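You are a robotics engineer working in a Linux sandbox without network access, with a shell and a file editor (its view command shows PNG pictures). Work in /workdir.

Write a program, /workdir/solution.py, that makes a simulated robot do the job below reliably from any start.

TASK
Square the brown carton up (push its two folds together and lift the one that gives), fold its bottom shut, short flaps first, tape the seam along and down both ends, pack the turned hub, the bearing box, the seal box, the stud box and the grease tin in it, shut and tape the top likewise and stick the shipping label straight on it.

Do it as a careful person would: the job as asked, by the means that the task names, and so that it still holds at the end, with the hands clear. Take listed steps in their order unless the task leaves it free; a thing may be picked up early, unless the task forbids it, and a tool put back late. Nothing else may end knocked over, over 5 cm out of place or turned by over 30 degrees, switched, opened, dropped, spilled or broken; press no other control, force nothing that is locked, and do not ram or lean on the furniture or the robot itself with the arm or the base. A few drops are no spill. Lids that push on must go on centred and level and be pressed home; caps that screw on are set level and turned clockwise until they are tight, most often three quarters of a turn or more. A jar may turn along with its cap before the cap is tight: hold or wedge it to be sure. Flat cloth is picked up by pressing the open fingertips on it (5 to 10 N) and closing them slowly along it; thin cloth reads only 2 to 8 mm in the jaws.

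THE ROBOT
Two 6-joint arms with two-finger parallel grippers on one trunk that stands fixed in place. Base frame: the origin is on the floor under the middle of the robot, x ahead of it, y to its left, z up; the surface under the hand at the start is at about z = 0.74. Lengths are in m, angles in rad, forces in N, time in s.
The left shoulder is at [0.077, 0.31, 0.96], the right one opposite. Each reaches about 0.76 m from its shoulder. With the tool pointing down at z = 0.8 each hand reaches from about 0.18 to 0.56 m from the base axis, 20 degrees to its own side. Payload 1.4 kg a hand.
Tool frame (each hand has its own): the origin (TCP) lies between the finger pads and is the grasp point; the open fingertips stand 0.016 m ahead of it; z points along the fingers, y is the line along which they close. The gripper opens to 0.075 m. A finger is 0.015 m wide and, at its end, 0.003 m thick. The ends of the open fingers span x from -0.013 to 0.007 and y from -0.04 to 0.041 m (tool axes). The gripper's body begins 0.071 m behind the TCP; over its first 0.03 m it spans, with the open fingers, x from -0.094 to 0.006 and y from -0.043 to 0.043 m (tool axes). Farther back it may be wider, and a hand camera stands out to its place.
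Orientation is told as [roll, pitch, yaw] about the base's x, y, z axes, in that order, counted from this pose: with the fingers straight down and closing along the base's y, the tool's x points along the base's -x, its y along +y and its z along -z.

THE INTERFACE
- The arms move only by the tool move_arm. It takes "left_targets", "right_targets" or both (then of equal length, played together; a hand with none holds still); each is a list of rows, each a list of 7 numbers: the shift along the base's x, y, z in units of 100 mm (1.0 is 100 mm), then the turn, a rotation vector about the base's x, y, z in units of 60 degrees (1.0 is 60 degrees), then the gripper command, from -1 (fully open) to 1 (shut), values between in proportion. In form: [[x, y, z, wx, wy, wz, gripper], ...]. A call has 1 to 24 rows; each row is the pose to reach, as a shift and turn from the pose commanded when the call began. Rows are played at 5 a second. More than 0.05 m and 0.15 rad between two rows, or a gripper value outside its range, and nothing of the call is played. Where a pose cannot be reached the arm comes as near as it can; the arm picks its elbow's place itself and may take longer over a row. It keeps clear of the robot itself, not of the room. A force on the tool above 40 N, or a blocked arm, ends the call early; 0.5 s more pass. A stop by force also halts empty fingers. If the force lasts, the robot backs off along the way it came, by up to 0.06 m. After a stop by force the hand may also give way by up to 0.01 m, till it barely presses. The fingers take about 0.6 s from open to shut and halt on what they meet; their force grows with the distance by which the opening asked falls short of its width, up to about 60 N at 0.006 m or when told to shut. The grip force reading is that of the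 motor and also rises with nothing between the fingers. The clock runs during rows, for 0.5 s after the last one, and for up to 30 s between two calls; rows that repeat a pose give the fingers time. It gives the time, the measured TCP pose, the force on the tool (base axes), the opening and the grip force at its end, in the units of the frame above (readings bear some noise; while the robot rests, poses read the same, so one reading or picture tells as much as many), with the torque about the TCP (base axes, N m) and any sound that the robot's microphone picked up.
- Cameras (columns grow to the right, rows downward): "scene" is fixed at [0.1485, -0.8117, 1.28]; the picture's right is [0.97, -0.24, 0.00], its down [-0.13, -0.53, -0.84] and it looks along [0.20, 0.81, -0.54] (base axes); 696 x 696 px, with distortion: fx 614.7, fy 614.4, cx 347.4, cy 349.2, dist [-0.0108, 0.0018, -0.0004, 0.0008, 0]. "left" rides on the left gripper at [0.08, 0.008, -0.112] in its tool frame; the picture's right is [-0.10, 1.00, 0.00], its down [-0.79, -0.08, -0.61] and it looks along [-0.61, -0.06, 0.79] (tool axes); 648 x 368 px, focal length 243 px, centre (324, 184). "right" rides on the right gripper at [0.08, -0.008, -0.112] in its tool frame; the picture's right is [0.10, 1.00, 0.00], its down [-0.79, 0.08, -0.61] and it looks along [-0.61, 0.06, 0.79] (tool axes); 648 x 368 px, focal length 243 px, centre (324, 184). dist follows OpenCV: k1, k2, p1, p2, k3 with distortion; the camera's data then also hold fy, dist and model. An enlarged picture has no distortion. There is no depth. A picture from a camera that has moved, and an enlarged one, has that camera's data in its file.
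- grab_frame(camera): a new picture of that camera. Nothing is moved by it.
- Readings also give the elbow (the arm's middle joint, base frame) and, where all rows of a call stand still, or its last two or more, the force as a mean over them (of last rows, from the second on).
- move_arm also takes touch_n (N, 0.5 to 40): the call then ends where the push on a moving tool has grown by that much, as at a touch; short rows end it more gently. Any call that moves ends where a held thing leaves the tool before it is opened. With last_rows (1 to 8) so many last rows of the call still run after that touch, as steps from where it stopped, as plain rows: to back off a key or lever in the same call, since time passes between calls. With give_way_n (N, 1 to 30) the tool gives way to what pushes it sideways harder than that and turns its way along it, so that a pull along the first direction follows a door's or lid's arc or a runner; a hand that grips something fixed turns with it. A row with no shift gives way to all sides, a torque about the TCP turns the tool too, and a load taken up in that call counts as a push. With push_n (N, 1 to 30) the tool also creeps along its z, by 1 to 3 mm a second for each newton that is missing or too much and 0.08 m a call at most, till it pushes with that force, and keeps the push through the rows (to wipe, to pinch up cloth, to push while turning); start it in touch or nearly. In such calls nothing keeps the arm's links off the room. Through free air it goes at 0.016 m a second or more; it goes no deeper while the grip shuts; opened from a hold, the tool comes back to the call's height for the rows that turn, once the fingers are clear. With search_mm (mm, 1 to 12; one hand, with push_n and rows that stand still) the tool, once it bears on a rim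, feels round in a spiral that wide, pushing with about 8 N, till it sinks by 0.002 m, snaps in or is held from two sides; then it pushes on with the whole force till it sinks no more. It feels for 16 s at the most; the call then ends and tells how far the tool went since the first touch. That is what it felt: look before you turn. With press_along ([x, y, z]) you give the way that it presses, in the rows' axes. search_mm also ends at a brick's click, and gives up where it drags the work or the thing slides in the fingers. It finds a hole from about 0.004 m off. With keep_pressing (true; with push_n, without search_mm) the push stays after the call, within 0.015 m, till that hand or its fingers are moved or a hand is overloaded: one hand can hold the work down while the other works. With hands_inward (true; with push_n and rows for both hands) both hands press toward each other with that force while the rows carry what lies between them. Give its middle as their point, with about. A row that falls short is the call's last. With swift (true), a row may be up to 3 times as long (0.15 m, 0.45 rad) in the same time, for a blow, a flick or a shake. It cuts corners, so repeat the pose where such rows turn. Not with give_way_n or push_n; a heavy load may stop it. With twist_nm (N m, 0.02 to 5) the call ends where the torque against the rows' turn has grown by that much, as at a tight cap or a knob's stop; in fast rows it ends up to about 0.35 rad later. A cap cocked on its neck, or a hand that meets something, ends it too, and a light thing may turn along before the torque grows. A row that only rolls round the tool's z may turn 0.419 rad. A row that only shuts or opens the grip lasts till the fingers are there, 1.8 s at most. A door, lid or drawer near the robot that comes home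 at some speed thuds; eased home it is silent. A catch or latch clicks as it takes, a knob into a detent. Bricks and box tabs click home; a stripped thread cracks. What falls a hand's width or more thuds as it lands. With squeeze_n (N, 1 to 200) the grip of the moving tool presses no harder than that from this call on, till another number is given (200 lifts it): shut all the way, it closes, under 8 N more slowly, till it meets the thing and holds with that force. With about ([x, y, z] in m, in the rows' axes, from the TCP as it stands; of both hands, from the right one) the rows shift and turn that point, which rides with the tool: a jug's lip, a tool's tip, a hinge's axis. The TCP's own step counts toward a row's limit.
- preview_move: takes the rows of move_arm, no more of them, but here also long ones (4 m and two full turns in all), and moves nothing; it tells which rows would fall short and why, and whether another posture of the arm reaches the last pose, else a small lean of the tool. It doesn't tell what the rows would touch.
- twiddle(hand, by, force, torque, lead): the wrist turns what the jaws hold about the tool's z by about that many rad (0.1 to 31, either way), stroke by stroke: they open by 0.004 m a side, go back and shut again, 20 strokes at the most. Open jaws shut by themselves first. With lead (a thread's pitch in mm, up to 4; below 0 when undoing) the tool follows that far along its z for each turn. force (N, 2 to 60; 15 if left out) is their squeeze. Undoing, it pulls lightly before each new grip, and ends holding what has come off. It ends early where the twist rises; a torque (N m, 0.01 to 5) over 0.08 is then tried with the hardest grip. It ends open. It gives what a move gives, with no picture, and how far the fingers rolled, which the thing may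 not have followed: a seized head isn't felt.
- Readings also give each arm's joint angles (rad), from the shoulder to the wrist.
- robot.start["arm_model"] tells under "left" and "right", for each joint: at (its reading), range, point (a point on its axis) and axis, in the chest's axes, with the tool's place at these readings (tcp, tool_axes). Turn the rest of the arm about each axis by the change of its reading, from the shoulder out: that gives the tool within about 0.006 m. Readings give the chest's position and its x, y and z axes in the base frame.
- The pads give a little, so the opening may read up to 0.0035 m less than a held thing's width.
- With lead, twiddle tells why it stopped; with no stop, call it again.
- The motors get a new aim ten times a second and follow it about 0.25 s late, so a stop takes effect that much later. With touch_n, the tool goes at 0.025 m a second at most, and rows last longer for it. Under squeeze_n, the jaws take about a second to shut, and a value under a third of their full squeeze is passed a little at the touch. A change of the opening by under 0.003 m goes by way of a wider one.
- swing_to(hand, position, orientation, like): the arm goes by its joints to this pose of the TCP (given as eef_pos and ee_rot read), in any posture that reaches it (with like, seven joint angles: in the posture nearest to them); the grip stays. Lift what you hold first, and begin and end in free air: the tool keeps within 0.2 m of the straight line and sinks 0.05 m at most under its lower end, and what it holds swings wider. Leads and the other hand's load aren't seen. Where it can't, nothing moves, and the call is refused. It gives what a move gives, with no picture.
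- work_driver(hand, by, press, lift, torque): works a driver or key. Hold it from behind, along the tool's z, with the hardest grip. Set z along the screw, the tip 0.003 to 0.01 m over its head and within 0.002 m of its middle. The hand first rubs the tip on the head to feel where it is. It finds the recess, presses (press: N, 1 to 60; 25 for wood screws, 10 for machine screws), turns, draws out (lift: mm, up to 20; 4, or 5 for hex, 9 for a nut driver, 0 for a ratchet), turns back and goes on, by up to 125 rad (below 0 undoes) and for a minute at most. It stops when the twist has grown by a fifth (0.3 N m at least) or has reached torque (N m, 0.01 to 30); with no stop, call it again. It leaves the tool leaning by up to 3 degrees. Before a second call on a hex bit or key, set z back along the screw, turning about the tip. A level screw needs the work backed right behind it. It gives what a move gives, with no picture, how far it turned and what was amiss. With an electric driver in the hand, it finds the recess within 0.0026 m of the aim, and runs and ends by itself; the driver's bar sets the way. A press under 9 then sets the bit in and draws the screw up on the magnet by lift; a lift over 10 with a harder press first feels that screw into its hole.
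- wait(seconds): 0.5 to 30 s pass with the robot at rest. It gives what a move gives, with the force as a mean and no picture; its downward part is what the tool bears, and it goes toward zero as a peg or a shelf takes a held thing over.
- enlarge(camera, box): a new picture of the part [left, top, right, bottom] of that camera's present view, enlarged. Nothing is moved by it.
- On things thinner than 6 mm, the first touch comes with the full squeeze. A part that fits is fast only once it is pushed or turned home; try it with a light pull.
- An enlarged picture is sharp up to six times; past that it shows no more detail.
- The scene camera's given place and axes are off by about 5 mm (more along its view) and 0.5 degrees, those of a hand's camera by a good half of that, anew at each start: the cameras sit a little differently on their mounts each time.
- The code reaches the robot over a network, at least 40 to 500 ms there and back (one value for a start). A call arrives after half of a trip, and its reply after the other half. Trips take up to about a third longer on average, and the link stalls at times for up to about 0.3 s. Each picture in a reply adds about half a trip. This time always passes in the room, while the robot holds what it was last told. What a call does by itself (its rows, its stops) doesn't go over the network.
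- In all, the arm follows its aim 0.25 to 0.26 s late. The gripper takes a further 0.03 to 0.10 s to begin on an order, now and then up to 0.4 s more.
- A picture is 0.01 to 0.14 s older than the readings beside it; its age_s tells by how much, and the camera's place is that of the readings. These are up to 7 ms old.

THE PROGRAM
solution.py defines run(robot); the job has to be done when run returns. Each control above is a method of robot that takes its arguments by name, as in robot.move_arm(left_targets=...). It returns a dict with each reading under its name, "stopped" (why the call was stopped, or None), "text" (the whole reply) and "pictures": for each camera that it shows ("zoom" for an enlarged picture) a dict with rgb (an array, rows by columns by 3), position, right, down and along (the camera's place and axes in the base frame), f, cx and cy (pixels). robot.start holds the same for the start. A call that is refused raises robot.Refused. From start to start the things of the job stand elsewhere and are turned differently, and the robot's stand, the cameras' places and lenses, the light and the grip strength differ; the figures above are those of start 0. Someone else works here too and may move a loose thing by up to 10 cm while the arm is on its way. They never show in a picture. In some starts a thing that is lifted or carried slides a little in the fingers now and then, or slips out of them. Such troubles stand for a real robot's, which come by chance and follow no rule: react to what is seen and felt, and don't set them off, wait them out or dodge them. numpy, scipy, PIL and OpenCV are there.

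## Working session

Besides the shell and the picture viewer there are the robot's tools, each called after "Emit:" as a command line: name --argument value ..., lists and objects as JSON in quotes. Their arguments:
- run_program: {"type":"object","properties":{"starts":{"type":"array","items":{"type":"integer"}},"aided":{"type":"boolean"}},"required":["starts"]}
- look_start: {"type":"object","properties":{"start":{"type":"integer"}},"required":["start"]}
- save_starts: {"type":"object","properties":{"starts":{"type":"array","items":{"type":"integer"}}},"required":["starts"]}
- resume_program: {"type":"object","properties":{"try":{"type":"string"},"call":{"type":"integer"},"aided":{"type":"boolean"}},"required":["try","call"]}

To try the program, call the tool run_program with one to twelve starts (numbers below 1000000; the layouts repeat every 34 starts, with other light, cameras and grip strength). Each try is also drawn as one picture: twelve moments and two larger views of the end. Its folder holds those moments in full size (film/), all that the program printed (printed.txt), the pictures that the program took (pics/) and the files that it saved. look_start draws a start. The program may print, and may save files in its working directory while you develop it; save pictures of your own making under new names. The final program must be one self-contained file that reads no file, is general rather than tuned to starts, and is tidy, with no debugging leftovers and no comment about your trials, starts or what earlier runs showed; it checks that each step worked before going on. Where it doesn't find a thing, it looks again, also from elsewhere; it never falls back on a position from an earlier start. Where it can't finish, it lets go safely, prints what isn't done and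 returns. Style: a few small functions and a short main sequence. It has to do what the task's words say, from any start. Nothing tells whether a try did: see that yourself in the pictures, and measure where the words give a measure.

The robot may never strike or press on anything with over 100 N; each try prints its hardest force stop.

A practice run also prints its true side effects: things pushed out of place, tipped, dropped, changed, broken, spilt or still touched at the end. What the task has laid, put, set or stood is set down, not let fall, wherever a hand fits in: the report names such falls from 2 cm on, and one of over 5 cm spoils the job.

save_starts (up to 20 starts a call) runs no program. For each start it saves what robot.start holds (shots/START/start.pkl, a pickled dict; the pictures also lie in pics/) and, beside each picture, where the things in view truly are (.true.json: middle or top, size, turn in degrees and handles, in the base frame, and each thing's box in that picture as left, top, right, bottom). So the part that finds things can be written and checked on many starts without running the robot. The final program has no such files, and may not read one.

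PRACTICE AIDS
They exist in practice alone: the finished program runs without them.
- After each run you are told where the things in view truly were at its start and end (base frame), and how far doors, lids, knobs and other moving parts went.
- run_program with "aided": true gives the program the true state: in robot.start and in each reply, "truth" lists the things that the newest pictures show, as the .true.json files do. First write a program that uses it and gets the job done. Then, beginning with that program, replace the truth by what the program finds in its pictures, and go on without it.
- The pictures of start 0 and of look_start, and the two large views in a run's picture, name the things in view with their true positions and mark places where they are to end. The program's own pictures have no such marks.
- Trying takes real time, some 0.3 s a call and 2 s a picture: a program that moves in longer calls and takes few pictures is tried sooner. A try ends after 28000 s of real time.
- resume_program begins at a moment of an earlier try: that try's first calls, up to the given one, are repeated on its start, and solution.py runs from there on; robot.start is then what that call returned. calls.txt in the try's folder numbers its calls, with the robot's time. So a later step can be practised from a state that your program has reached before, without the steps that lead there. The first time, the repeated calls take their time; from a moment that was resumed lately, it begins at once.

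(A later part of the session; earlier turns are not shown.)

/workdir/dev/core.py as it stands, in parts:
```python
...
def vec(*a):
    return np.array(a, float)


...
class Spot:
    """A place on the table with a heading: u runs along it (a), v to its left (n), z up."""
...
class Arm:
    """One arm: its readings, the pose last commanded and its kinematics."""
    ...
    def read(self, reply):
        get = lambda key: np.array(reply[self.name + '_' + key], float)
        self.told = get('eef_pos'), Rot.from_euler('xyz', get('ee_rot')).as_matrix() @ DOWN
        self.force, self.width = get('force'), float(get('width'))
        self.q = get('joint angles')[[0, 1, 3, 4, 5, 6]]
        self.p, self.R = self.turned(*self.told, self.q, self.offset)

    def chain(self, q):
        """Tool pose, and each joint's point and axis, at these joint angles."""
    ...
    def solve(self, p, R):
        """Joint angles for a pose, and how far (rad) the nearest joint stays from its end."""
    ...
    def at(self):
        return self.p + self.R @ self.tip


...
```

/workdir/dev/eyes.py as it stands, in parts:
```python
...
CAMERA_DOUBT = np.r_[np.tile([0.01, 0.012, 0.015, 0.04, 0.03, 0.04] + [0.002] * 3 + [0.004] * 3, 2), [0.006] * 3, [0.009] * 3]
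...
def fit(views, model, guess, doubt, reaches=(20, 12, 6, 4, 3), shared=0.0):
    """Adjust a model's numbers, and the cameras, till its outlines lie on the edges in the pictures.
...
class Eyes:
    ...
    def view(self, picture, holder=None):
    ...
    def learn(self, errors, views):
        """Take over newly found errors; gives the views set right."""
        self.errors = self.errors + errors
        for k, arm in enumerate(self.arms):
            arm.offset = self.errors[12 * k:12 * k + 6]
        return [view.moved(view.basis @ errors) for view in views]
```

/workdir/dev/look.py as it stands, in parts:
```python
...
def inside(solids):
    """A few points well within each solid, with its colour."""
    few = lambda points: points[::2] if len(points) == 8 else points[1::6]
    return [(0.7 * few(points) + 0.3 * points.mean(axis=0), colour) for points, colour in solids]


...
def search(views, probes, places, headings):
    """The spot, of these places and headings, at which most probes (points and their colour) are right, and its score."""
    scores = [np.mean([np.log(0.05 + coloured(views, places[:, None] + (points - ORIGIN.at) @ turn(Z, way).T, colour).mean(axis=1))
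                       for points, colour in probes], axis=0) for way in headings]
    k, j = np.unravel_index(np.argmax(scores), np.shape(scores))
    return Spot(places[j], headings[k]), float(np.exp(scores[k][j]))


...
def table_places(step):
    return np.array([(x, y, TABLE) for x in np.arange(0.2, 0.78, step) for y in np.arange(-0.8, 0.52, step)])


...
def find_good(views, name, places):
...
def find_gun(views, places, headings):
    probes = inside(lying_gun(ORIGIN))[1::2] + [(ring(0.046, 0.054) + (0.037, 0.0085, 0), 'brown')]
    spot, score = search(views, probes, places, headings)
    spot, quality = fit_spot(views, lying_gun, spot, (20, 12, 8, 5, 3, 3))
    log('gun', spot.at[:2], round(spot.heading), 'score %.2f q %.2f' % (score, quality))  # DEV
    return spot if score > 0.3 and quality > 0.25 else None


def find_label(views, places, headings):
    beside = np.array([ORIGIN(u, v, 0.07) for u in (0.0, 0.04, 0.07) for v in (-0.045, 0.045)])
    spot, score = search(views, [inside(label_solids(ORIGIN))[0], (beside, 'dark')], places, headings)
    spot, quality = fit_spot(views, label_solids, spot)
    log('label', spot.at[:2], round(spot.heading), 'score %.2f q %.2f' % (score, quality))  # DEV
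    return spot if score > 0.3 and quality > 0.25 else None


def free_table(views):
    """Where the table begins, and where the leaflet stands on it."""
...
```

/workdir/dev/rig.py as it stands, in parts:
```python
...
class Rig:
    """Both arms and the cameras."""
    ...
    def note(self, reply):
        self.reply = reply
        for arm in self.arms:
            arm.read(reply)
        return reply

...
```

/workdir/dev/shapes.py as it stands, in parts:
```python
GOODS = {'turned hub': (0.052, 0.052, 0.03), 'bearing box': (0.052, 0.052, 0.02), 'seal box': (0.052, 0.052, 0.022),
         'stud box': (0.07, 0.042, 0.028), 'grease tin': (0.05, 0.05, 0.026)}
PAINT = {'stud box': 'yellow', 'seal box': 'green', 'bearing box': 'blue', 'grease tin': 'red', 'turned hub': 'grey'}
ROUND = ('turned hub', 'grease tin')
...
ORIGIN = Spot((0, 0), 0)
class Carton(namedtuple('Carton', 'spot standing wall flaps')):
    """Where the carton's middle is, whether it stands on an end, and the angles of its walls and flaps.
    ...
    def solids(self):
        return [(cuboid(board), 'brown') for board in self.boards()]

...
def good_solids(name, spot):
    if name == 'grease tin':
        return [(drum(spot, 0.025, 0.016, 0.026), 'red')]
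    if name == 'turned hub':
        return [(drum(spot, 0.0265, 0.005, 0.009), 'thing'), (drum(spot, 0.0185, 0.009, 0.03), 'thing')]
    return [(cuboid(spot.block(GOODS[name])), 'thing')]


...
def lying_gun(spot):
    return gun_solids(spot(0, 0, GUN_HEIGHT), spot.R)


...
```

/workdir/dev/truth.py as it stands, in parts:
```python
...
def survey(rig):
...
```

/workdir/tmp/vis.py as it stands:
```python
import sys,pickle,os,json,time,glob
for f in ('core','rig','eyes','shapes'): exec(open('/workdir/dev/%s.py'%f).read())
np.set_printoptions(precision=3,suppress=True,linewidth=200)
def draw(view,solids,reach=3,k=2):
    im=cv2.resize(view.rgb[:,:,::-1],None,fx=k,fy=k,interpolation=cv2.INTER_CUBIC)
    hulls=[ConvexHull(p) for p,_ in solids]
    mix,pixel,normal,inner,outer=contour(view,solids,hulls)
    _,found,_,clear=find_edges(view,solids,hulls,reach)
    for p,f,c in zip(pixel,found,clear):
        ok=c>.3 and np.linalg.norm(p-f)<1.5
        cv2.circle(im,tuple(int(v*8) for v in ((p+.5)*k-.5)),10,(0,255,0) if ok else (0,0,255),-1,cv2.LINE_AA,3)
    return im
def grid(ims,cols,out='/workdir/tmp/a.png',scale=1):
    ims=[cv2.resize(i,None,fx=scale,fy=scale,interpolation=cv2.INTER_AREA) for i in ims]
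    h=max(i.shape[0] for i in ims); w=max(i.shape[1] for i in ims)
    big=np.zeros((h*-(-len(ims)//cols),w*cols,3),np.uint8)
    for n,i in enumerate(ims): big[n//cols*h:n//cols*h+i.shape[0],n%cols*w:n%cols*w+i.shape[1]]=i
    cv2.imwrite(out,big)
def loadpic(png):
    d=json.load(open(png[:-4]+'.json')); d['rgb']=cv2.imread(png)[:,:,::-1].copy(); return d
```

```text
truly, at the start (base frame, m): brown carton middle [0.4, -0.175, 0.742], turned -90.0 degrees; turned hub middle [0.557, -0.091, 0.755], turned -29.0 degrees; brown carton inside top [0.36, -0.175, 0.818], turned -90.0 degrees; bearing box middle [0.255, 0.256, 0.75], turned 76.0 degrees; seal box middle [0.27, 0.089, 0.751], turned 177.0 degrees; stud box middle [0.431, 0.074, 0.754], turned 144.0 degrees; grease tin middle [0.488, 0.173, 0.753], turned 130.0 degrees; shipping label middle [0.518, 0.06, 0.815], turned -90.0 degrees; brown carton left bottom flap middle [0.32, -0.145, 0.748], turned to 0.0 degrees (shut 90.0, open 0.0); brown carton front bottom flap middle [0.316, -0.175, 0.742], turned to 0.0 degrees (shut 90.0, open 0.0); label feeder middle [0.551, 0.06, 0.777], turned -90.0 degrees; brown carton left wall middle [0.4, -0.145, 0.748], turned to 2.0 degrees (shut 90.0, open 0.0); brown carton back bottom flap middle [0.316, -0.325, 0.751], turned to 0.0 degrees (shut 90.0, open 0.0); brown carton right bottom flap middle [0.32, -0.355, 0.744], turned to -0.0 degrees (shut 90.0, open 0.0); brown carton back wall middle [0.4, -0.325, 0.751], turned to 178.0 degrees (shut 90.0, open 0.0); brown carton left top flap middle [0.48, -0.145, 0.748], turned to 0.0 degrees (shut 90.0, open 0.0)
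truly, at the end (base frame, m): brown carton middle [0.4, -0.175, 0.742], turned -90.0 degrees; turned hub middle [0.557, -0.091, 0.755], turned -29.0 degrees; brown carton inside top [0.36, -0.175, 0.818], turned -90.0 degrees; bearing box middle [0.255, 0.256, 0.75], turned 76.0 degrees; seal box middle [0.27, 0.089, 0.751], turned 177.0 degrees; stud box middle [0.431, 0.074, 0.754], turned 144.0 degrees; grease tin middle [0.488, 0.173, 0.753], turned 130.0 degrees; shipping label middle [0.518, 0.06, 0.815], turned -90.0 degrees; brown carton left bottom flap middle [0.32, -0.145, 0.748], turned to 0.0 degrees (shut 90.0, open 0.0); brown carton left wall middle [0.4, -0.145, 0.748], turned to 2.0 degrees (shut 90.0, open 0.0); brown carton front bottom flap middle [0.316, -0.175, 0.742], turned to 0.0 degrees (shut 90.0, open 0.0); brown carton left top flap middle [0.48, -0.145, 0.748], turned to 0.0 degrees (shut 90.0, open 0.0); brown carton front top flap middle [0.484, -0.175, 0.742], turned to 0.0 degrees (shut 90.0, open 0.0); label feeder middle [0.551, 0.06, 0.777], turned -90.0 degrees; brown carton back bottom flap middle [0.316, -0.325, 0.751], turned to 0.0 degrees (shut 90.0, open 0.0); brown carton back wall middle [0.4, -0.325, 0.751], turned to 178.0 degrees (shut 90.0, open 0.0)
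truly, parts that move: brown carton left bottom flap turns from 90 (shut) to 0 (open) degrees: 0 at the start, 0 to 0 on the way, 0 at the end; brown carton front bottom flap turns from 90 (shut) to 0 (open) degrees: 0 at the start, 0 to 0 on the way, 0 at the end; brown carton left wall turns from 90 (shut) to 0 (open) degrees: 2 at the start, 2 to 2 on the way, 2 at the end; brown carton back bottom flap turns from 90 (shut) to 0 (open) degrees: 0 at the start, 0 to 0 on the way, 0 at the end; brown carton right bottom flap turns from 90 (shut) to 0 (open) degrees: -0 at the start, -0 to -0 on the way, -0 at the end; brown carton back wall turns from 90 (shut) to 0 (open) degrees: 178 at the start, 178 to 178 on the way, 178 at the end; brown carton left top flap turns from 90 (shut) to 0 (open) degrees: 0 at the start, 0 to 0 on the way, 0 at the end; brown carton right wall turns from 90 (shut) to 0 (open) degrees: 2 at the start, 2 to 2 on the way, 2 at the end

start 62: the program ran to its end; ended at 31 s after 17 calls; force stops 0; side effects: none; picture: runs/047_start62/film.png
truly, at the start (base frame, m): brown carton middle [0.5, -0.175, 0.742], turned -90.0 degrees; turned hub middle [0.536, 0.127, 0.755], turned 151.0 degrees; brown carton inside top [0.46, -0.175, 0.818], turned -90.0 degrees; bearing box middle [0.668, -0.048, 0.75], turned 24.0 degrees; seal box middle [0.427, 0.252, 0.751], turned -83.0 degrees; stud box middle [0.533, 0.028, 0.754], turned -86.0 degrees; grease tin middle [0.391, 0.077, 0.753], turned 5.0 degrees; shipping label middle [0.618, 0.06, 0.815], turned -90.0 degrees; brown carton front bottom flap middle [0.416, -0.175, 0.742], turned to 0.0 degrees (shut 90.0, open 0.0); brown carton left bottom flap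 middle [0.42, -0.145, 0.748], turned to 0.0 degrees (shut 90.0, open 0.0); brown carton back bottom flap middle [0.416, -0.325, 0.751], turned to 0.0 degrees (shut 90.0, open 0.0); brown carton right bottom flap middle [0.42, -0.355, 0.744], turned to -0.0 degrees (shut 90.0, open 0.0); brown carton left wall middle [0.5, -0.145, 0.748], turned to 2.0 degrees (shut 90.0, open 0.0); brown carton back wall middle [0.5, -0.325, 0.751], turned to 178.0 degrees (shut 90.0, open 0.0); brown carton right wall middle [0.5, -0.355, 0.744], turned to 2.0 degrees (shut 90.0, open 0.0); brown carton left top flap middle [0.58, -0.145, 0.748], turned to 0.0 degrees (shut 90.0, open 0.0)
truly, at the end (base frame, m): brown carton middle [0.5, -0.175, 0.742], turned -90.0 degrees; turned hub middle [0.536, 0.127, 0.755], turned 151.0 degrees; brown carton inside top [0.46, -0.175, 0.818], turned -90.0 degrees; bearing box middle [0.668, -0.048, 0.75], turned 24.0 degrees; seal box middle [0.427, 0.252, 0.751], turned -83.0 degrees; stud box middle [0.533, 0.028, 0.754], turned -86.0 degrees; grease tin middle [0.391, 0.077, 0.753], turned 5.0 degrees; shipping label middle [0.618, 0.06, 0.815], turned -90.0 degrees; brown carton left bottom flap middle [0.42, -0.145, 0.748], turned to 0.0 degrees (shut 90.0, open 0.0); brown carton front bottom flap middle [0.416, -0.175, 0.742], turned to 0.0 degrees (shut 90.0, open 0.0); brown carton left wall middle [0.5, -0.145, 0.748], turned to 2.0 degrees (shut 90.0, open 0.0); brown carton left top flap middle [0.58, -0.145, 0.748], turned to 0.0 degrees (shut 90.0, open 0.0); brown carton back bottom flap middle [0.416, -0.325, 0.751], turned to 0.0 degrees (shut 90.0, open 0.0); brown carton front top flap middle [0.584, -0.175, 0.742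], turned to 0.0 degrees (shut 90.0, open 0.0); brown carton right bottom flap middle [0.42, -0.355, 0.744], turned to -0.0 degrees (shut 90.0, open 0.0); brown carton back wall middle [0.5, -0.325, 0.751], turned to 178.0 degrees (shut 90.0, open 0.0)
truly, parts that move: brown carton front bottom flap turns from 90 (shut) to 0 (open) degrees: 0 at the start, 0 to 0 on the way, 0 at the end; brown carton left bottom flap turns from 90 (shut) to 0 (open) degrees: 0 at the start, 0 to 0 on the way, 0 at the end; brown carton back bottom flap turns from 90 (shut) to 0 (open) degrees: 0 at the start, 0 to 0 on the way, 0 at the end; brown carton right bottom flap turns from 90 (shut) to 0 (open) degrees: -0 at the start, -0 to -0 on the way, -0 at the end; brown carton left wall turns from 90 (shut) to 0 (open) degrees: 2 at the start, 2 to 2 on the way, 2 at the end; brown carton back wall turns from 90 (shut) to 0 (open) degrees: 178 at the start, 178 to 178 on the way, 178 at the end; brown carton right wall turns from 90 (shut) to 0 (open) degrees: 2 at the start, 2 to 2 on the way, 2 at the end; brown carton left top flap turns from 90 (shut) to 0 (open) degrees: 0 at the start, 0 to 0 on the way, 0 at the end

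start 65: the program ran to its end; ended at 27 s after 17 calls; force stops 0; side effects: none; picture: runs/047_start65/film.png
truly, at the start (base frame, m): turned hub middle [0.629, -0.131, 0.755], turned 160.0 degrees; brown carton inside top [0.383, -0.137, 0.818], turned -75.0 degrees; bearing box middle [0.367, 0.075, 0.75], turned 17.0 degrees; seal box middle [0.372, 0.24, 0.751], turned -57.0 degrees; stud box middle [0.472, 0.111, 0.754], turned -169.0 degrees; grease tin middle [0.461, 0.258, 0.753], turned -8.0 degrees; shipping label middle [0.609, 0.15, 0.815], turned -95.0 degrees; brown carton left bottom flap middle [0.336, -0.118, 0.748], turned to 0.0 degrees (shut 90.0, open 0.0); brown carton front bottom flap middle [0.34, -0.149, 0.742], turned to 0.0 degrees (shut 90.0, open 0.0); brown carton left wall middle [0.413, -0.098, 0.748], turned to 2.0 degrees (shut 90.0, open 0.0); brown carton back bottom flap middle [0.378, -0.294, 0.751], turned to 0.0 degrees (shut 90.0, open 0.0); brown carton right bottom flap middle [0.389, -0.322, 0.744], turned to -0.0 degrees (shut 90.0, open 0.0); brown carton back wall middle [0.459, -0.272, 0.751], turned to 178.0 degrees (shut 90.0, open 0.0); brown carton left top flap middle [0.491, -0.078, 0.748], turned to 0.0 degrees (shut 90.0, open 0.0); brown carton right wall middle [0.467, -0.302, 0.744], turned to 2.0 degrees (shut 90.0, open 0.0); brown carton front top flap middle [0.502, -0.106, 0.742], turned to 0.0 degrees (shut 90.0, open 0.0)
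truly, at the end (base frame, m): brown carton middle [0.421, -0.127, 0.742], turned -75.0 degrees; turned hub middle [0.629, -0.131, 0.755], turned 160.0 degrees; brown carton inside top [0.383, -0.137, 0.818], turned -75.0 degrees; bearing box middle [0.367, 0.075, 0.75], turned 17.0 degrees; seal box middle [0.372, 0.24, 0.751], turned -57.0 degrees; stud box middle [0.472, 0.111, 0.754], turned -169.0 degrees; grease tin middle [0.461, 0.258, 0.753], turned -8.0 degrees; shipping label middle [0.609, 0.15, 0.815], turned -95.0 degrees; brown carton left bottom flap middle [0.336, -0.118, 0.748], turned to 0.0 degrees (shut 90.0, open 0.0); brown carton left wall middle [0.413, -0.098, 0.748], turned to 2.0 degrees (shut 90.0, open 0.0); brown carton front bottom flap middle [0.34, -0.149, 0.742], turned to 0.0 degrees (shut 90.0, open 0.0); brown carton left top flap middle [0.491, -0.078, 0.748], turned to 0.0 degrees (shut 90.0, open 0.0); brown carton front top flap middle [0.502, -0.106, 0.742], turned to 0.0 degrees (shut 90.0, open 0.0); brown carton back bottom flap middle [0.378, -0.294, 0.751], turned to 0.0 degrees (shut 90.0, open 0.0); brown carton back wall middle [0.459, -0.272, 0.751], turned to 178.0 degrees (shut 90.0, open 0.0); brown carton right bottom flap middle [0.389, -0.322, 0.744], turned to -0.0 degrees (shut 90.0, open 0.0)
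truly, parts that move: brown carton left bottom flap turns from 90 (shut) to 0 (open) degrees: 0 at the start, 0 to 0 on the way, 0 at the end; brown carton front bottom flap turns from 90 (shut) to 0 (open) degrees: 0 at the start, 0 to 0 on the way, 0 at the end; brown carton left wall turns from 90 (shut) to 0 (open) degrees: 2 at the start, 2 to 2 on the way, 2 at the end; brown carton back bottom flap turns from 90 (shut) to 0 (open) degrees: 0 at the start, 0 to 0 on the way, 0 at the end; brown carton right bottom flap turns from 90 (shut) to 0 (open) degrees: -0 at the start, -0 to -0 on the way, -0 at the end; brown carton back wall turns from 90 (shut) to 0 (open) degrees: 178 at the start, 178 to 178 on the way, 178 at the end; brown carton left top flap turns from 90 (shut) to 0 (open) degrees: 0 at the start, 0 to 0 on the way, 0 at the end; brown carton right wall turns from 90 (shut) to 0 (open) degrees: 2 at the start, 2 to 2 on the way, 2 at the end

start 44: the program ran to its end; ended at 25 s after 17 calls; force stops 0; side effects: none; picture: runs/047_start44/film.png
truly, at the start (base frame, m): brown carton middle [0.52, -0.295, 0.742], turned -108.0 degrees; turned hub middle [0.431, -0.128, 0.755], turned 46.0 degrees; brown carton inside top [0.483, -0.283, 0.818], turned -108.0 degrees; bearing box middle [0.511, -0.004, 0.75], turned 3.0 degrees; seal box middle [0.642, 0.101, 0.751], turned 90.0 degrees; stud box middle [0.462, 0.141, 0.754], turned -56.0 degrees; grease tin middle [0.408, 0.018, 0.753], turned -117.0 degrees; shipping label middle [0.643, -0.04, 0.815], turned -99.0 degrees; brown carton back bottom flap middle [0.394, -0.412, 0.751], turned to 0.0 degrees (shut 90.0, open 0.0); brown carton front bottom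 flap middle [0.44, -0.269, 0.742], turned to 0.0 degrees (shut 90.0, open 0.0); brown carton left bottom flap middle [0.454, -0.242, 0.748], turned to 0.0 degrees (shut 90.0, open 0.0); brown carton right bottom flap middle [0.388, -0.441, 0.744], turned to -0.0 degrees (shut 90.0, open 0.0); brown carton back wall middle [0.473, -0.438, 0.751], turned to 178.0 degrees (shut 90.0, open 0.0); brown carton left wall middle [0.53, -0.267, 0.748], turned to 2.0 degrees (shut 90.0, open 0.0); brown carton right wall middle [0.464, -0.466, 0.744], turned to 2.0 degrees (shut 90.0, open 0.0); brown carton back top flap middle [0.553, -0.464, 0.751], turned to 0.0 degrees (shut 90.0, open 0.0)
truly, at the end (base frame, m): brown carton middle [0.52, -0.295, 0.742], turned -108.0 degrees; turned hub middle [0.431, -0.128, 0.755], turned 46.0 degrees; brown carton inside top [0.483, -0.283, 0.818], turned -108.0 degrees; bearing box middle [0.511, -0.004, 0.75], turned 3.0 degrees; seal box middle [0.642, 0.101, 0.751], turned 90.0 degrees; stud box middle [0.462, 0.141, 0.754], turned -56.0 degrees; grease tin middle [0.408, 0.018, 0.753], turned -117.0 degrees; shipping label middle [0.643, -0.04, 0.815], turned -99.0 degrees; brown carton left bottom flap middle [0.454, -0.242, 0.748], turned to 0.0 degrees (shut 90.0, open 0.0); brown carton front bottom flap middle [0.44, -0.269, 0.742], turned to 0.0 degrees (shut 90.0, open 0.0); brown carton left wall middle [0.53, -0.267, 0.748], turned to 2.0 degrees (shut 90.0, open 0.0); label feeder middle [0.675, -0.045, 0.777], turned -99.0 degrees; brown carton back bottom flap middle [0.394, -0.412, 0.751], turned to 0.0 degrees (shut 90.0, open 0.0); brown carton left top flap middle [0.605, -0.292, 0.748], turned to 0.0 degrees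 (shut 90.0, open 0.0)
truly, parts that move: brown carton back bottom flap turns from 90 (shut) to 0 (open) degrees: 0 at the start, 0 to 0 on the way, 0 at the end; brown carton front bottom flap turns from 90 (shut) to 0 (open) degrees: 0 at the start, 0 to 0 on the way, 0 at the end; brown carton left bottom flap turns from 90 (shut) to 0 (open) degrees: 0 at the start, 0 to 0 on the way, 0 at the end; brown carton right bottom flap turns from 90 (shut) to 0 (open) degrees: -0 at the start, -0 to -0 on the way, -0 at the end; brown carton back wall turns from 90 (shut) to 0 (open) degrees: 178 at the start, 178 to 178 on the way, 178 at the end; brown carton left wall turns from 90 (shut) to 0 (open) degrees: 2 at the start, 2 to 2 on the way, 2 at the end; brown carton right wall turns from 90 (shut) to 0 (open) degrees: 2 at the start, 2 to 2 on the way, 2 at the end; brown carton back top flap turns from 90 (shut) to 0 (open) degrees: 0 at the start, 0 to 0 on the way, 0 at the end

start 50: the program ran to its end; ended at 24 s after 17 calls; force stops 0; side effects: none; picture: runs/047_start50/film.png
truly, at the start (base frame, m): brown carton middle [0.334, -0.207, 0.742], turned -96.0 degrees; turned hub middle [0.271, 0.147, 0.755], turned 102.0 degrees; brown carton inside top [0.295, -0.203, 0.818], turned -96.0 degrees; bearing box middle [0.281, 0.067, 0.75], turned 176.0 degrees; seal box middle [0.406, 0.213, 0.751], turned 108.0 degrees; stud box middle [0.384, 0.005, 0.754], turned -124.0 degrees; grease tin middle [0.292, 0.25, 0.753], turned 143.0 degrees; shipping label middle [0.517, 0.152, 0.815], turned -102.0 degrees; brown carton left bottom flap middle [0.258, -0.169, 0.748], turned to 0.0 degrees (shut 90.0, open 0.0);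 brown carton left wall middle [0.337, -0.177, 0.748], turned to 2.0 degrees (shut 90.0, open 0.0); brown carton front bottom flap middle [0.251, -0.198, 0.742], turned to 0.0 degrees (shut 90.0, open 0.0); brown carton left top flap middle [0.417, -0.184, 0.748], turned to 0.0 degrees (shut 90.0, open 0.0); brown carton front top flap middle [0.418, -0.215, 0.742], turned to 0.0 degrees (shut 90.0, open 0.0); brown carton back bottom flap middle [0.236, -0.347, 0.751], turned to 0.0 degrees (shut 90.0, open 0.0); brown carton back wall middle [0.32, -0.356, 0.751], turned to 178.0 degrees (shut 90.0, open 0.0); brown carton right bottom flap middle [0.237, -0.378, 0.744], turned to -0.0 degrees (shut 90.0, open 0.0)
truly, at the end (base frame, m): brown carton middle [0.334, -0.207, 0.742], turned -96.0 degrees; turned hub middle [0.271, 0.147, 0.755], turned 102.0 degrees; brown carton inside top [0.295, -0.203, 0.818], turned -96.0 degrees; bearing box middle [0.281, 0.067, 0.75], turned 176.0 degrees; seal box middle [0.406, 0.213, 0.751], turned 108.0 degrees; stud box middle [0.384, 0.005, 0.754], turned -124.0 degrees; grease tin middle [0.292, 0.25, 0.753], turned 143.0 degrees; shipping label middle [0.517, 0.152, 0.815], turned -102.0 degrees; brown carton left wall middle [0.337, -0.177, 0.748], turned to 2.0 degrees (shut 90.0, open 0.0); brown carton left bottom flap middle [0.258, -0.169, 0.748], turned to 0.0 degrees (shut 90.0, open 0.0); brown carton left top flap middle [0.417, -0.184, 0.748], turned to 0.0 degrees (shut 90.0, open 0.0); brown carton front bottom flap middle [0.251, -0.198, 0.742], turned to 0.0 degrees (shut 90.0, open 0.0); brown carton front top flap middle [0.418, -0.215, 0.742], turned to 0.0 degrees (shut 90.0, open 0.0); brown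 carton back wall middle [0.32, -0.356, 0.751], turned to 178.0 degrees (shut 90.0, open 0.0); brown carton back bottom flap middle [0.236, -0.347, 0.751], turned to 0.0 degrees (shut 90.0, open 0.0); label feeder middle [0.55, 0.145, 0.777], turned -102.0 degrees
truly, parts that move: brown carton left bottom flap turns from 90 (shut) to 0 (open) degrees: 0 at the start, 0 to 0 on the way, 0 at the end; brown carton left wall turns from 90 (shut) to 0 (open) degrees: 2 at the start, 2 to 2 on the way, 2 at the end; brown carton front bottom flap turns from 90 (shut) to 0 (open) degrees: 0 at the start, 0 to 0 on the way, 0 at the end; brown carton left top flap turns from 90 (shut) to 0 (open) degrees: 0 at the start, 0 to 0 on the way, 0 at the end; brown carton front top flap turns from 90 (shut) to 0 (open) degrees: 0 at the start, 0 to 0 on the way, 0 at the end; brown carton back bottom flap turns from 90 (shut) to 0 (open) degrees: 0 at the start, 0 to 0 on the way, 0 at the end; brown carton back wall turns from 90 (shut) to 0 (open) degrees: 178 at the start, 178 to 178 on the way, 178 at the end; brown carton right bottom flap turns from 90 (shut) to 0 (open) degrees: -0 at the start, -0 to -0 on the way, -0 at the end

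start 56: the program ran to its end; ended at 23 s after 17 calls; force stops 0; side effects: none; picture: runs/047_start56/film.png
truly, at the start (base frame, m): brown carton middle [0.48, -0.3, 0.742], turned -101.0 degrees; turned hub middle [0.488, 0.021, 0.755], turned 80.0 degrees; brown carton inside top [0.441, -0.292, 0.818], turned -101.0 degrees; bearing box middle [0.382, -0.009, 0.75], turned 71.0 degrees; seal box middle [0.405, 0.1, 0.751], turned -3.0 degrees; stud box middle [0.429, -0.116, 0.754], turned -43.0 degrees; grease tin middle [0.621, 0.025, 0.753], turned 108.0 degrees; shipping label middle [0.612, -0.092, 0.815], turned -88.0 degrees; brown carton left bottom flap middle [0.407, -0.255, 0.748], turned to 0.0 degrees (shut 90.0, open 0.0); brown carton front bottom flap middle [0.398, -0.284, 0.742], turned to 0.0 degrees (shut 90.0, open 0.0); brown carton left wall middle [0.486, -0.27, 0.748], turned to 2.0 degrees (shut 90.0, open 0.0); brown carton back bottom flap middle [0.369, -0.431, 0.751], turned to 0.0 degrees (shut 90.0, open 0.0); brown carton right bottom flap middle [0.367, -0.461, 0.744], turned to -0.0 degrees (shut 90.0, open 0.0); brown carton back wall middle [0.451, -0.447, 0.751], turned to 178.0 degrees (shut 90.0, open 0.0); brown carton left top flap middle [0.564, -0.286, 0.748], turned to 0.0 degrees (shut 90.0, open 0.0); brown carton right wall middle [0.445, -0.477, 0.744], turned to 2.0 degrees (shut 90.0, open 0.0)
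truly, at the end (base frame, m): brown carton middle [0.48, -0.3, 0.742], turned -101.0 degrees; turned hub middle [0.488, 0.021, 0.755], turned 80.0 degrees; brown carton inside top [0.441, -0.292, 0.818], turned -101.0 degrees; bearing box middle [0.382, -0.009, 0.75], turned 71.0 degrees; seal box middle [0.405, 0.1, 0.751], turned -3.0 degrees; stud box middle [0.429, -0.116, 0.754], turned -43.0 degrees; grease tin middle [0.621, 0.025, 0.753], turned 108.0 degrees; shipping label middle [0.612, -0.092, 0.815], turned -88.0 degrees; brown carton left bottom flap middle [0.407, -0.255, 0.748], turned to 0.0 degrees (shut 90.0, open 0.0); brown carton front bottom flap middle [0.398, -0.284, 0.742], turned to 0.0 degrees (shut 90.0, open 0.0); brown carton left wall middle [0.486, -0.27, 0.748], turned to 2.0 degrees (shut 90.0, open 0.0); label feeder middle [0.645, -0.09, 0.777], turned -88.0 degrees; brown carton left top flap middle [0.564, -0.286, 0.748], turned to 0.0 degrees (shut 90.0, open 0.0); brown carton front top flap middle [0.562, -0.316, 0.742], turned to 0.0 degrees (shut 90.0, open 0.0); brown carton back bottom flap middle [0.369, -0.431, 0.751], turned to 0.0 degrees (shut 90.0, open 0.0)
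truly, parts that move: brown carton left bottom flap turns from 90 (shut) to 0 (open) degrees: 0 at the start, 0 to 0 on the way, 0 at the end; brown carton front bottom flap turns from 90 (shut) to 0 (open) degrees: 0 at the start, 0 to 0 on the way, 0 at the end; brown carton left wall turns from 90 (shut) to 0 (open) degrees: 2 at the start, 2 to 2 on the way, 2 at the end; brown carton back bottom flap turns from 90 (shut) to 0 (open) degrees: 0 at the start, 0 to 0 on the way, 0 at the end; brown carton right bottom flap turns from 90 (shut) to 0 (open) degrees: -0 at the start, -0 to -0 on the way, -0 at the end; brown carton back wall turns from 90 (shut) to 0 (open) degrees: 178 at the start, 178 to 178 on the way, 178 at the end; brown carton left top flap turns from 90 (shut) to 0 (open) degrees: 0 at the start, 0 to 0 on the way, 0 at the end; brown carton right wall turns from 90 (shut) to 0 (open) degrees: 2 at the start, 2 to 2 on the way, 2 at the end
```

```bash
cd /workdir && sed -i "s/('core','rig','eyes','shapes')/('core','eyes','rig','shapes','look')/" tmp/vis.py && cat >> dev/look.py <<'E'


def find_flat(views):
    """The flat carton, and what its outline tells of the cameras' errors."""
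    flat = Carton(ORIGIN, False, 2.0, np.zeros(8))
    spot, _ = search(views, [(np.vstack([points for points, _ in inside(flat.solids())])[::2], 'brown')],
                     table_places(0.025), range(-135, -44, 15))
    found = fit(views, lambda x: flat._replace(spot=Spot(x, x[2])).solids(), vec(*spot.at[:2], spot.heading),
                vec(0.03, 0.03, 15), (36, 26, 18, 12, 8, 5, 3, 3), CAMERA_DOUBT)
    return flat._replace(spot=Spot(found.numbers, found.numbers[2])), found
E
cat > tmp/sv.py <<'E'
exec(open('/workdir/tmp/vis.py').read())
LOG=[]
log=lambda *a:LOG.append(a)
def load(d):
    out,st,T=pickle.load(open(d+'/survey.pkl','rb'))
    class Rb: start=st
    rig=Rig(Rb); views=[]
    for name,pic,reply in out:
        rig.note(reply); views.append(rig.eyes.view(pic,{'left':rig.left,'right':rig.right}.get(name)))
    return rig,views,T
def wrap(d,p): return (d+p/2)%p-p/2
EDGES=[.216,.21,.33,.296,.288,.316,.32,.296,.308,.224,.288,.288,.28,.236,.22,.308,.22,.32,.30,.224,.32,.24,.316,.264,.316,.32,.268,.26,.32,.316,.32,.296,.288,.264]
if __name__=='__main__':
  ims=[]
  for d in sorted(glob.glob('runs/047_*')):
    t0=time.time(); rig,views,T=load(d); s=int(d.split('start')[1])
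    flat,f=find_flat(views); views=rig.eyes.learn(f.errors,views)
    err=lambda sp,k,p=360,dy=0:'none' if sp is None else '%d,%d,%d'%(*((sp.at[:2]-T[k]['centre'][:2])*1000).round(),wrap(sp.heading-T[k]['yaw']-dy,p)) if k in T else '?'
    o=['%d q%.2f'%(s,f.quality),err(Spot(flat.spot(-.075),flat.spot.heading),'brown carton')]
    t1=time.time(); pl=table_places(.012)
    gun=find_gun(views,table_places(.02),range(-180,180,20)); o.append('gun '+err(gun,'red tape gun')+LOG[-1][-1][5:])
    t2=time.time()
    lab=find_label(views,table_places(.015),range(-45,46,15)); o.append('lab '+err(lab,'shipping label',360,90)+LOG[-1][-1][5:])
    t3=time.time()
    for k in PAINT:
        g=find_good(views,k,pl); o.append(k[:4]+' '+err(g,k,1 if k in ROUND else 180 if 'stud' in k else 90)+LOG[-1][-1][5:])
    e,sheet=free_table(views)
    print(*o,'edge %.3f'%(e-EDGES[s%34]),'t %.0f %.0f %.0f %.0f'%(t1-t0,t2-t1,t3-t2,time.time()-t3),sep=' | ')
    ims.append(np.dstack([sheet[::-1,::-1]*255]*3))
  grid(ims,4)
E
python3 tmp/sv.py
```

```text
34 q0.90 | -12,-1,0 | gun -14,-1,0 0.96 q 0.80 | lab none 0.57 q 0.15 | stud -8,-3,0 0.61 q 0.50 | seal -11,0,0 0.77 q 0.94 | bear -13,0,0 0.58 q 0.63 | grea -12,-1,0 0.84 q 0.86 | turn -11,-2,0 0.95 q 0.82 | edge -0.011 | t 2 2 1 3
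35 q0.95 | 9,-2,0 | gun 8,-2,0 0.78 q 0.75 | lab 9,-2,-4 0.52 q 0.38 | stud 9,-1,1 0.72 q 0.77 | seal 9,1,0 0.72 q 0.87 | bear 10,0,0 0.65 q 0.73 | grea none 0.76 q 0.15 | turn 10,0,0 0.91 q 0.70 | edge 0.020 | t 2 2 1 3
36 q0.96 | 2,3,0 | gun 6,4,1 0.56 q 0.64 | lab 2,4,0 0.50 q 0.54 | stud 1,3,1 0.71 q 0.71 | seal 1,5,0 0.75 q 0.94 | bear 2,6,0 0.64 q 0.62 | grea 0,4,0 0.87 q 0.89 | turn none 0.87 q 0.13 | edge 0.035 | t 2 2 1 3
38 q0.92 | 8,-2,0 | gun 8,-3,0 0.81 q 0.74 | lab 9,-3,0 0.56 q 0.45 | stud 11,-1,-1 0.51 q 0.52 | seal 9,0,0 0.76 q 0.95 | bear 8,0,0 0.70 q 0.78 | grea none 0.78 q 0.12 | turn -111,38,0 0.91 q 0.28 | edge -0.013 | t 2 2 1 3
40 q0.93 | 0,4,0 | gun 7,7,1 0.81 q 0.74 | lab -3,6,0 0.51 q 0.44 | stud -2,3,0 0.70 q 0.85 | seal -5,4,1 0.72 q 0.95 | bear 1,8,0 0.63 q 0.84 | grea -7,4,0 0.83 q 0.72 | turn -83,-80,0 0.89 q 0.36 | edge -0.010 | t 2 2 1 3
44 q0.94 | -4,-6,-1 | gun ? 0.60 q 0.54 | lab -1,-7,-2 0.54 q 0.43 | stud -2,0,-2 0.71 q 0.67 | seal 0,-5,0 0.76 q 0.90 | bear -1,-2,-1 0.67 q 0.89 | grea -1,-1,0 0.88 q 0.83 | turn -2,-2,0 0.92 q 0.77 | edge 0.017 | t 2 2 1 3
47 q0.94 | -1,-1,0 | gun -2,-2,0 0.78 q 0.75 | lab 0,-1,0 0.55 q 0.45 | stud 1,1,0 0.67 q 0.77 | seal 1,-1,-1 0.72 q 0.88 | bear 1,0,0 0.52 q 0.53 | grea 0,0,0 0.88 q 0.88 | turn 1,0,0 0.97 q 0.85 | edge -0.016 | t 2 2 1 3
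50 q0.93 | -8,0,0 | gun -8,1,0 0.84 q 0.76 | lab -8,-2,1 0.55 q 0.53 | stud -8,0,0 0.74 q 0.91 | seal -8,0,0 0.81 q 0.97 | bear -7,1,0 0.66 q 0.78 | grea -8,1,0 0.86 q 0.91 | turn 5,-79,0 0.92 q 0.40 | edge -0.005 | t 2 2 1 3
53 q0.97 | -8,5,0 | gun -3,6,1 0.83 q 0.76 | lab none 0.52 q 0.22 | stud -12,5,0 0.76 q 0.82 | seal -11,6,0 0.73 q 0.91 | bear -14,7,0 0.56 q 0.68 | grea none 0.79 q 0.24 | turn -151,182,0 0.90 q 0.38 | edge -0.019 | t 2 2 1 3
56 q0.94 | -4,-7,0 | gun ? 0.68 q 0.72 | lab none 0.51 q 0.20 | stud -2,-5,0 0.71 q 0.78 | seal 2,-3,0 0.76 q 0.96 | bear -1,-2,0 0.66 q 0.70 | grea none 0.81 q 0.19 | turn 0,-5,0 1.00 q 0.89 | edge -0.011 | t 2 2 1 3
62 q0.97 | 1,1,0 | gun 2,0,0 0.74 q 0.79 | lab 1,0,0 0.51 q 0.49 | stud 1,1,0 0.68 q 0.49 | seal 2,2,0 0.72 q 0.82 | bear 3,3,0 0.56 q 0.76 | grea 2,1,0 0.82 q 0.83 | turn 2,3,0 0.84 q 0.63 | edge -0.005 | t 2 2 1 3
65 q0.97 | -10,0,0 | gun -8,0,0 0.89 q 0.74 | lab -10,-1,0 0.54 q 0.58 | stud -10,0,0 0.73 q 0.90 | seal -8,1,0 0.77 q 0.97 | bear -9,3,0 0.67 q 0.73 | grea -83,-764,0 0.81 q 0.27 | turn -10,1,0 0.88 q 0.94 | edge 0.009 | t 2 2 1 3
```

```bash
cd /workdir && cat > tmp/sv2.py <<'E'
__name__='x'; exec(open('/workdir/tmp/sv.py').read())
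res={}
for d in sorted(glob.glob('runs/047_*')):
    rig,views,T=load(d); s=int(d.split('start')[1])
    c=T['brown carton']; sp=Spot(c['centre'],c['yaw']); sp=Spot(sp(.075),sp.heading)
    so=Carton(sp,False,2.,np.zeros(8)).solids()
    for k in GOODS: so+=good_solids(k,Spot(T[k]['centre'],T[k]['yaw']))
    if 'red tape gun' in T: so+=lying_gun(Spot(T['red tape gun']['centre'],T['red tape gun']['yaw']))
    f=fit(views,lambda x:so,np.zeros(0),np.zeros(0),(36,26,18,12,8,5,3,3),CAMERA_DOUBT*2)
    m=np.array([v.basis@f.errors for v in views])+0*f.moves
    L,R=f.moves[3:-1:2],f.moves[4:-1:2]
    print(s,'q%.2f'%f.quality,*[(n,(a.mean(0)[:3]*1000).round().astype(int).tolist(),np.degrees(a.mean(0)[3:]).round(1).tolist()) for n,a in (('L',L),('R',R),('S',f.moves[:1]))])
E
python3 tmp/sv2.py
```

```text
34 q0.83 ('L', [2, 2, -5], [1.2, 0.2, -7.1]) ('R', [-6, 0, -3], [0.1, 2.2, 0.6]) ('S', [5, -7, 7], [-0.0, 0.7, 0.3])
35 q0.89 ('L', [-1, 0, 0], [-0.7, -2.1, -0.1]) ('R', [1, 0, 0], [0.7, -1.9, 3.9]) ('S', [-6, 1, -4], [0.2, -0.5, -0.1])
36 q0.87 ('L', [1, 3, -3], [0.8, -0.3, -1.0]) ('R', [1, 2, 2], [1.2, -1.5, 0.4]) ('S', [-8, 6, -3], [-0.3, 0.3, -0.3])
38 q0.88 ('L', [1, 6, 1], [0.7, -1.6, -0.7]) ('R', [3, -2, 2], [-0.1, -2.8, -1.3]) ('S', [5, 3, 1], [0.3, 0.2, 0.1])
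40 q0.89 ('L', [-3, 7, -4], [0.8, 5.3, 1.6]) ('R', [1, -1, 5], [-0.4, -1.9, -2.8]) ('S', [-6, 6, -4], [-0.4, 0.4, 0.2])
44 q0.92 ('L', [0, 8, -5], [3.1, -0.1, 0.3]) ('R', [2, -1, -4], [-0.7, 0.4, 1.3]) ('S', [12, 0, -6], [-0.1, -0.0, 0.6])
47 q0.89 ('L', [1, 6, 0], [1.0, -1.4, -2.9]) ('R', [-4, 1, -2], [-0.3, 0.3, -3.6]) ('S', [6, 4, -3], [-0.3, 0.2, -0.0])
50 q0.91 ('L', [-2, 3, -2], [0.6, 0.8, 1.7]) ('R', [-1, 0, -6], [1.1, 0.9, -2.7]) ('S', [-2, 0, -7], [-0.0, -0.1, 0.0])
53 q0.91 ('L', [1, 7, -4], [3.3, 3.6, -0.8]) ('R', [2, -1, -2], [0.4, 0.6, -1.8]) ('S', [-4, -9, 3], [-0.1, 0.1, -0.1])
56 q0.91 ('L', [-1, 0, -4], [-0.5, -1.6, 1.5]) ('R', [-1, 2, -1], [-1.1, 0.8, 2.3]) ('S', [12, -2, -11], [0.5, -0.4, 0.1])
62 q0.86 ('L', [1, 1, -3], [-0.4, -0.5, 1.1]) ('R', [2, 1, 3], [1.5, -1.3, -1.4]) ('S', [-2, 4, 1], [0.4, 0.0, -0.1])
65 q0.89 ('L', [1, 5, -7], [0.6, 1.0, 0.6]) ('R', [0, 0, -4], [0.4, 2.1, 0.3]) ('S', [-6, -3, 2], [-0.4, 0.4, 0.2])
```

```bash
cd /workdir && cat > tmp/cal2.py <<'E'
exec(open('/workdir/tmp/vis.py').read())
res=pickle.load(open('tmp/cal1.pkl','rb'))
for label in ('joint','rot+base','tool+base','joint+base'):
  E=[]
  for s,(rows,st) in res.items():
   for name in ('left','right'):
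    arm=Arm(name,st); rs=[r for r in rows if r[0]==name and r[8]>.6]
    Y=np.array([r[7] for r in rs]); W=np.r_[np.full(3,1/.0015),np.full(3,1/.005)]
    A=[]
    for r in rs:
        p,R,pts,ax=arm.chain(r[1]); J=np.vstack([np.cross(ax,p-pts).T,ax.T]); c=R@vec(.08,0,-.112)
        cols=[np.vstack([np.c_[R*.002,np.cross(R.T,-c).T*.004],np.c_[np.zeros((3,3)),R*.004]])]
        if 'joint' in label: cols.append(J*.03)
        if 'rot' in label: cols.append(J*vec(0,0,0,1,1,1)[:,None]*.03)
        if 'tool' in label: cols.append(np.vstack([0*R,R*.04]))
        if 'base' in label: cols.append(np.vstack([np.eye(3)*.004,np.zeros((3,3))]))
        A.append(np.hstack(cols))
    A=np.array(A); e=[]
    for k in range(len(A)):
        m=np.arange(len(A))!=k
        B=(A[m]*W[:,None]).reshape(-1,A.shape[2]); y=(Y[m]*W).ravel()
        x=np.linalg.solve(B.T@B+np.eye(B.shape[1]),B.T@y); e.append(Y[k]-A[k]@x)
    e=np.array(e); E.append([1000*np.sqrt((e[:,:3]**2).sum(1).mean()),np.degrees(np.sqrt((e[:,3:]**2).sum(1).mean()))])
  print(label,np.array(E).T.round(2).tolist())
E
python3 tmp/cal2.py
```

```text
joint [[2.67, 3.92, 3.38, 3.98, 4.42, 3.13], [0.52, 0.56, 0.69, 0.55, 0.58, 0.68]]
rot+base [[3.27, 3.87, 3.78, 3.72, 4.9, 3.33], [0.52, 0.58, 0.71, 0.52, 0.57, 0.7]]
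tool+base [[3.27, 3.87, 3.78, 3.72, 4.9, 3.34], [1.13, 1.06, 1.11, 1.28, 2.31, 0.91]]
joint+base [[2.46, 3.83, 2.98, 4.04, 2.77, 3.12], [0.52, 0.56, 0.7, 0.53, 0.56, 0.69]]
```

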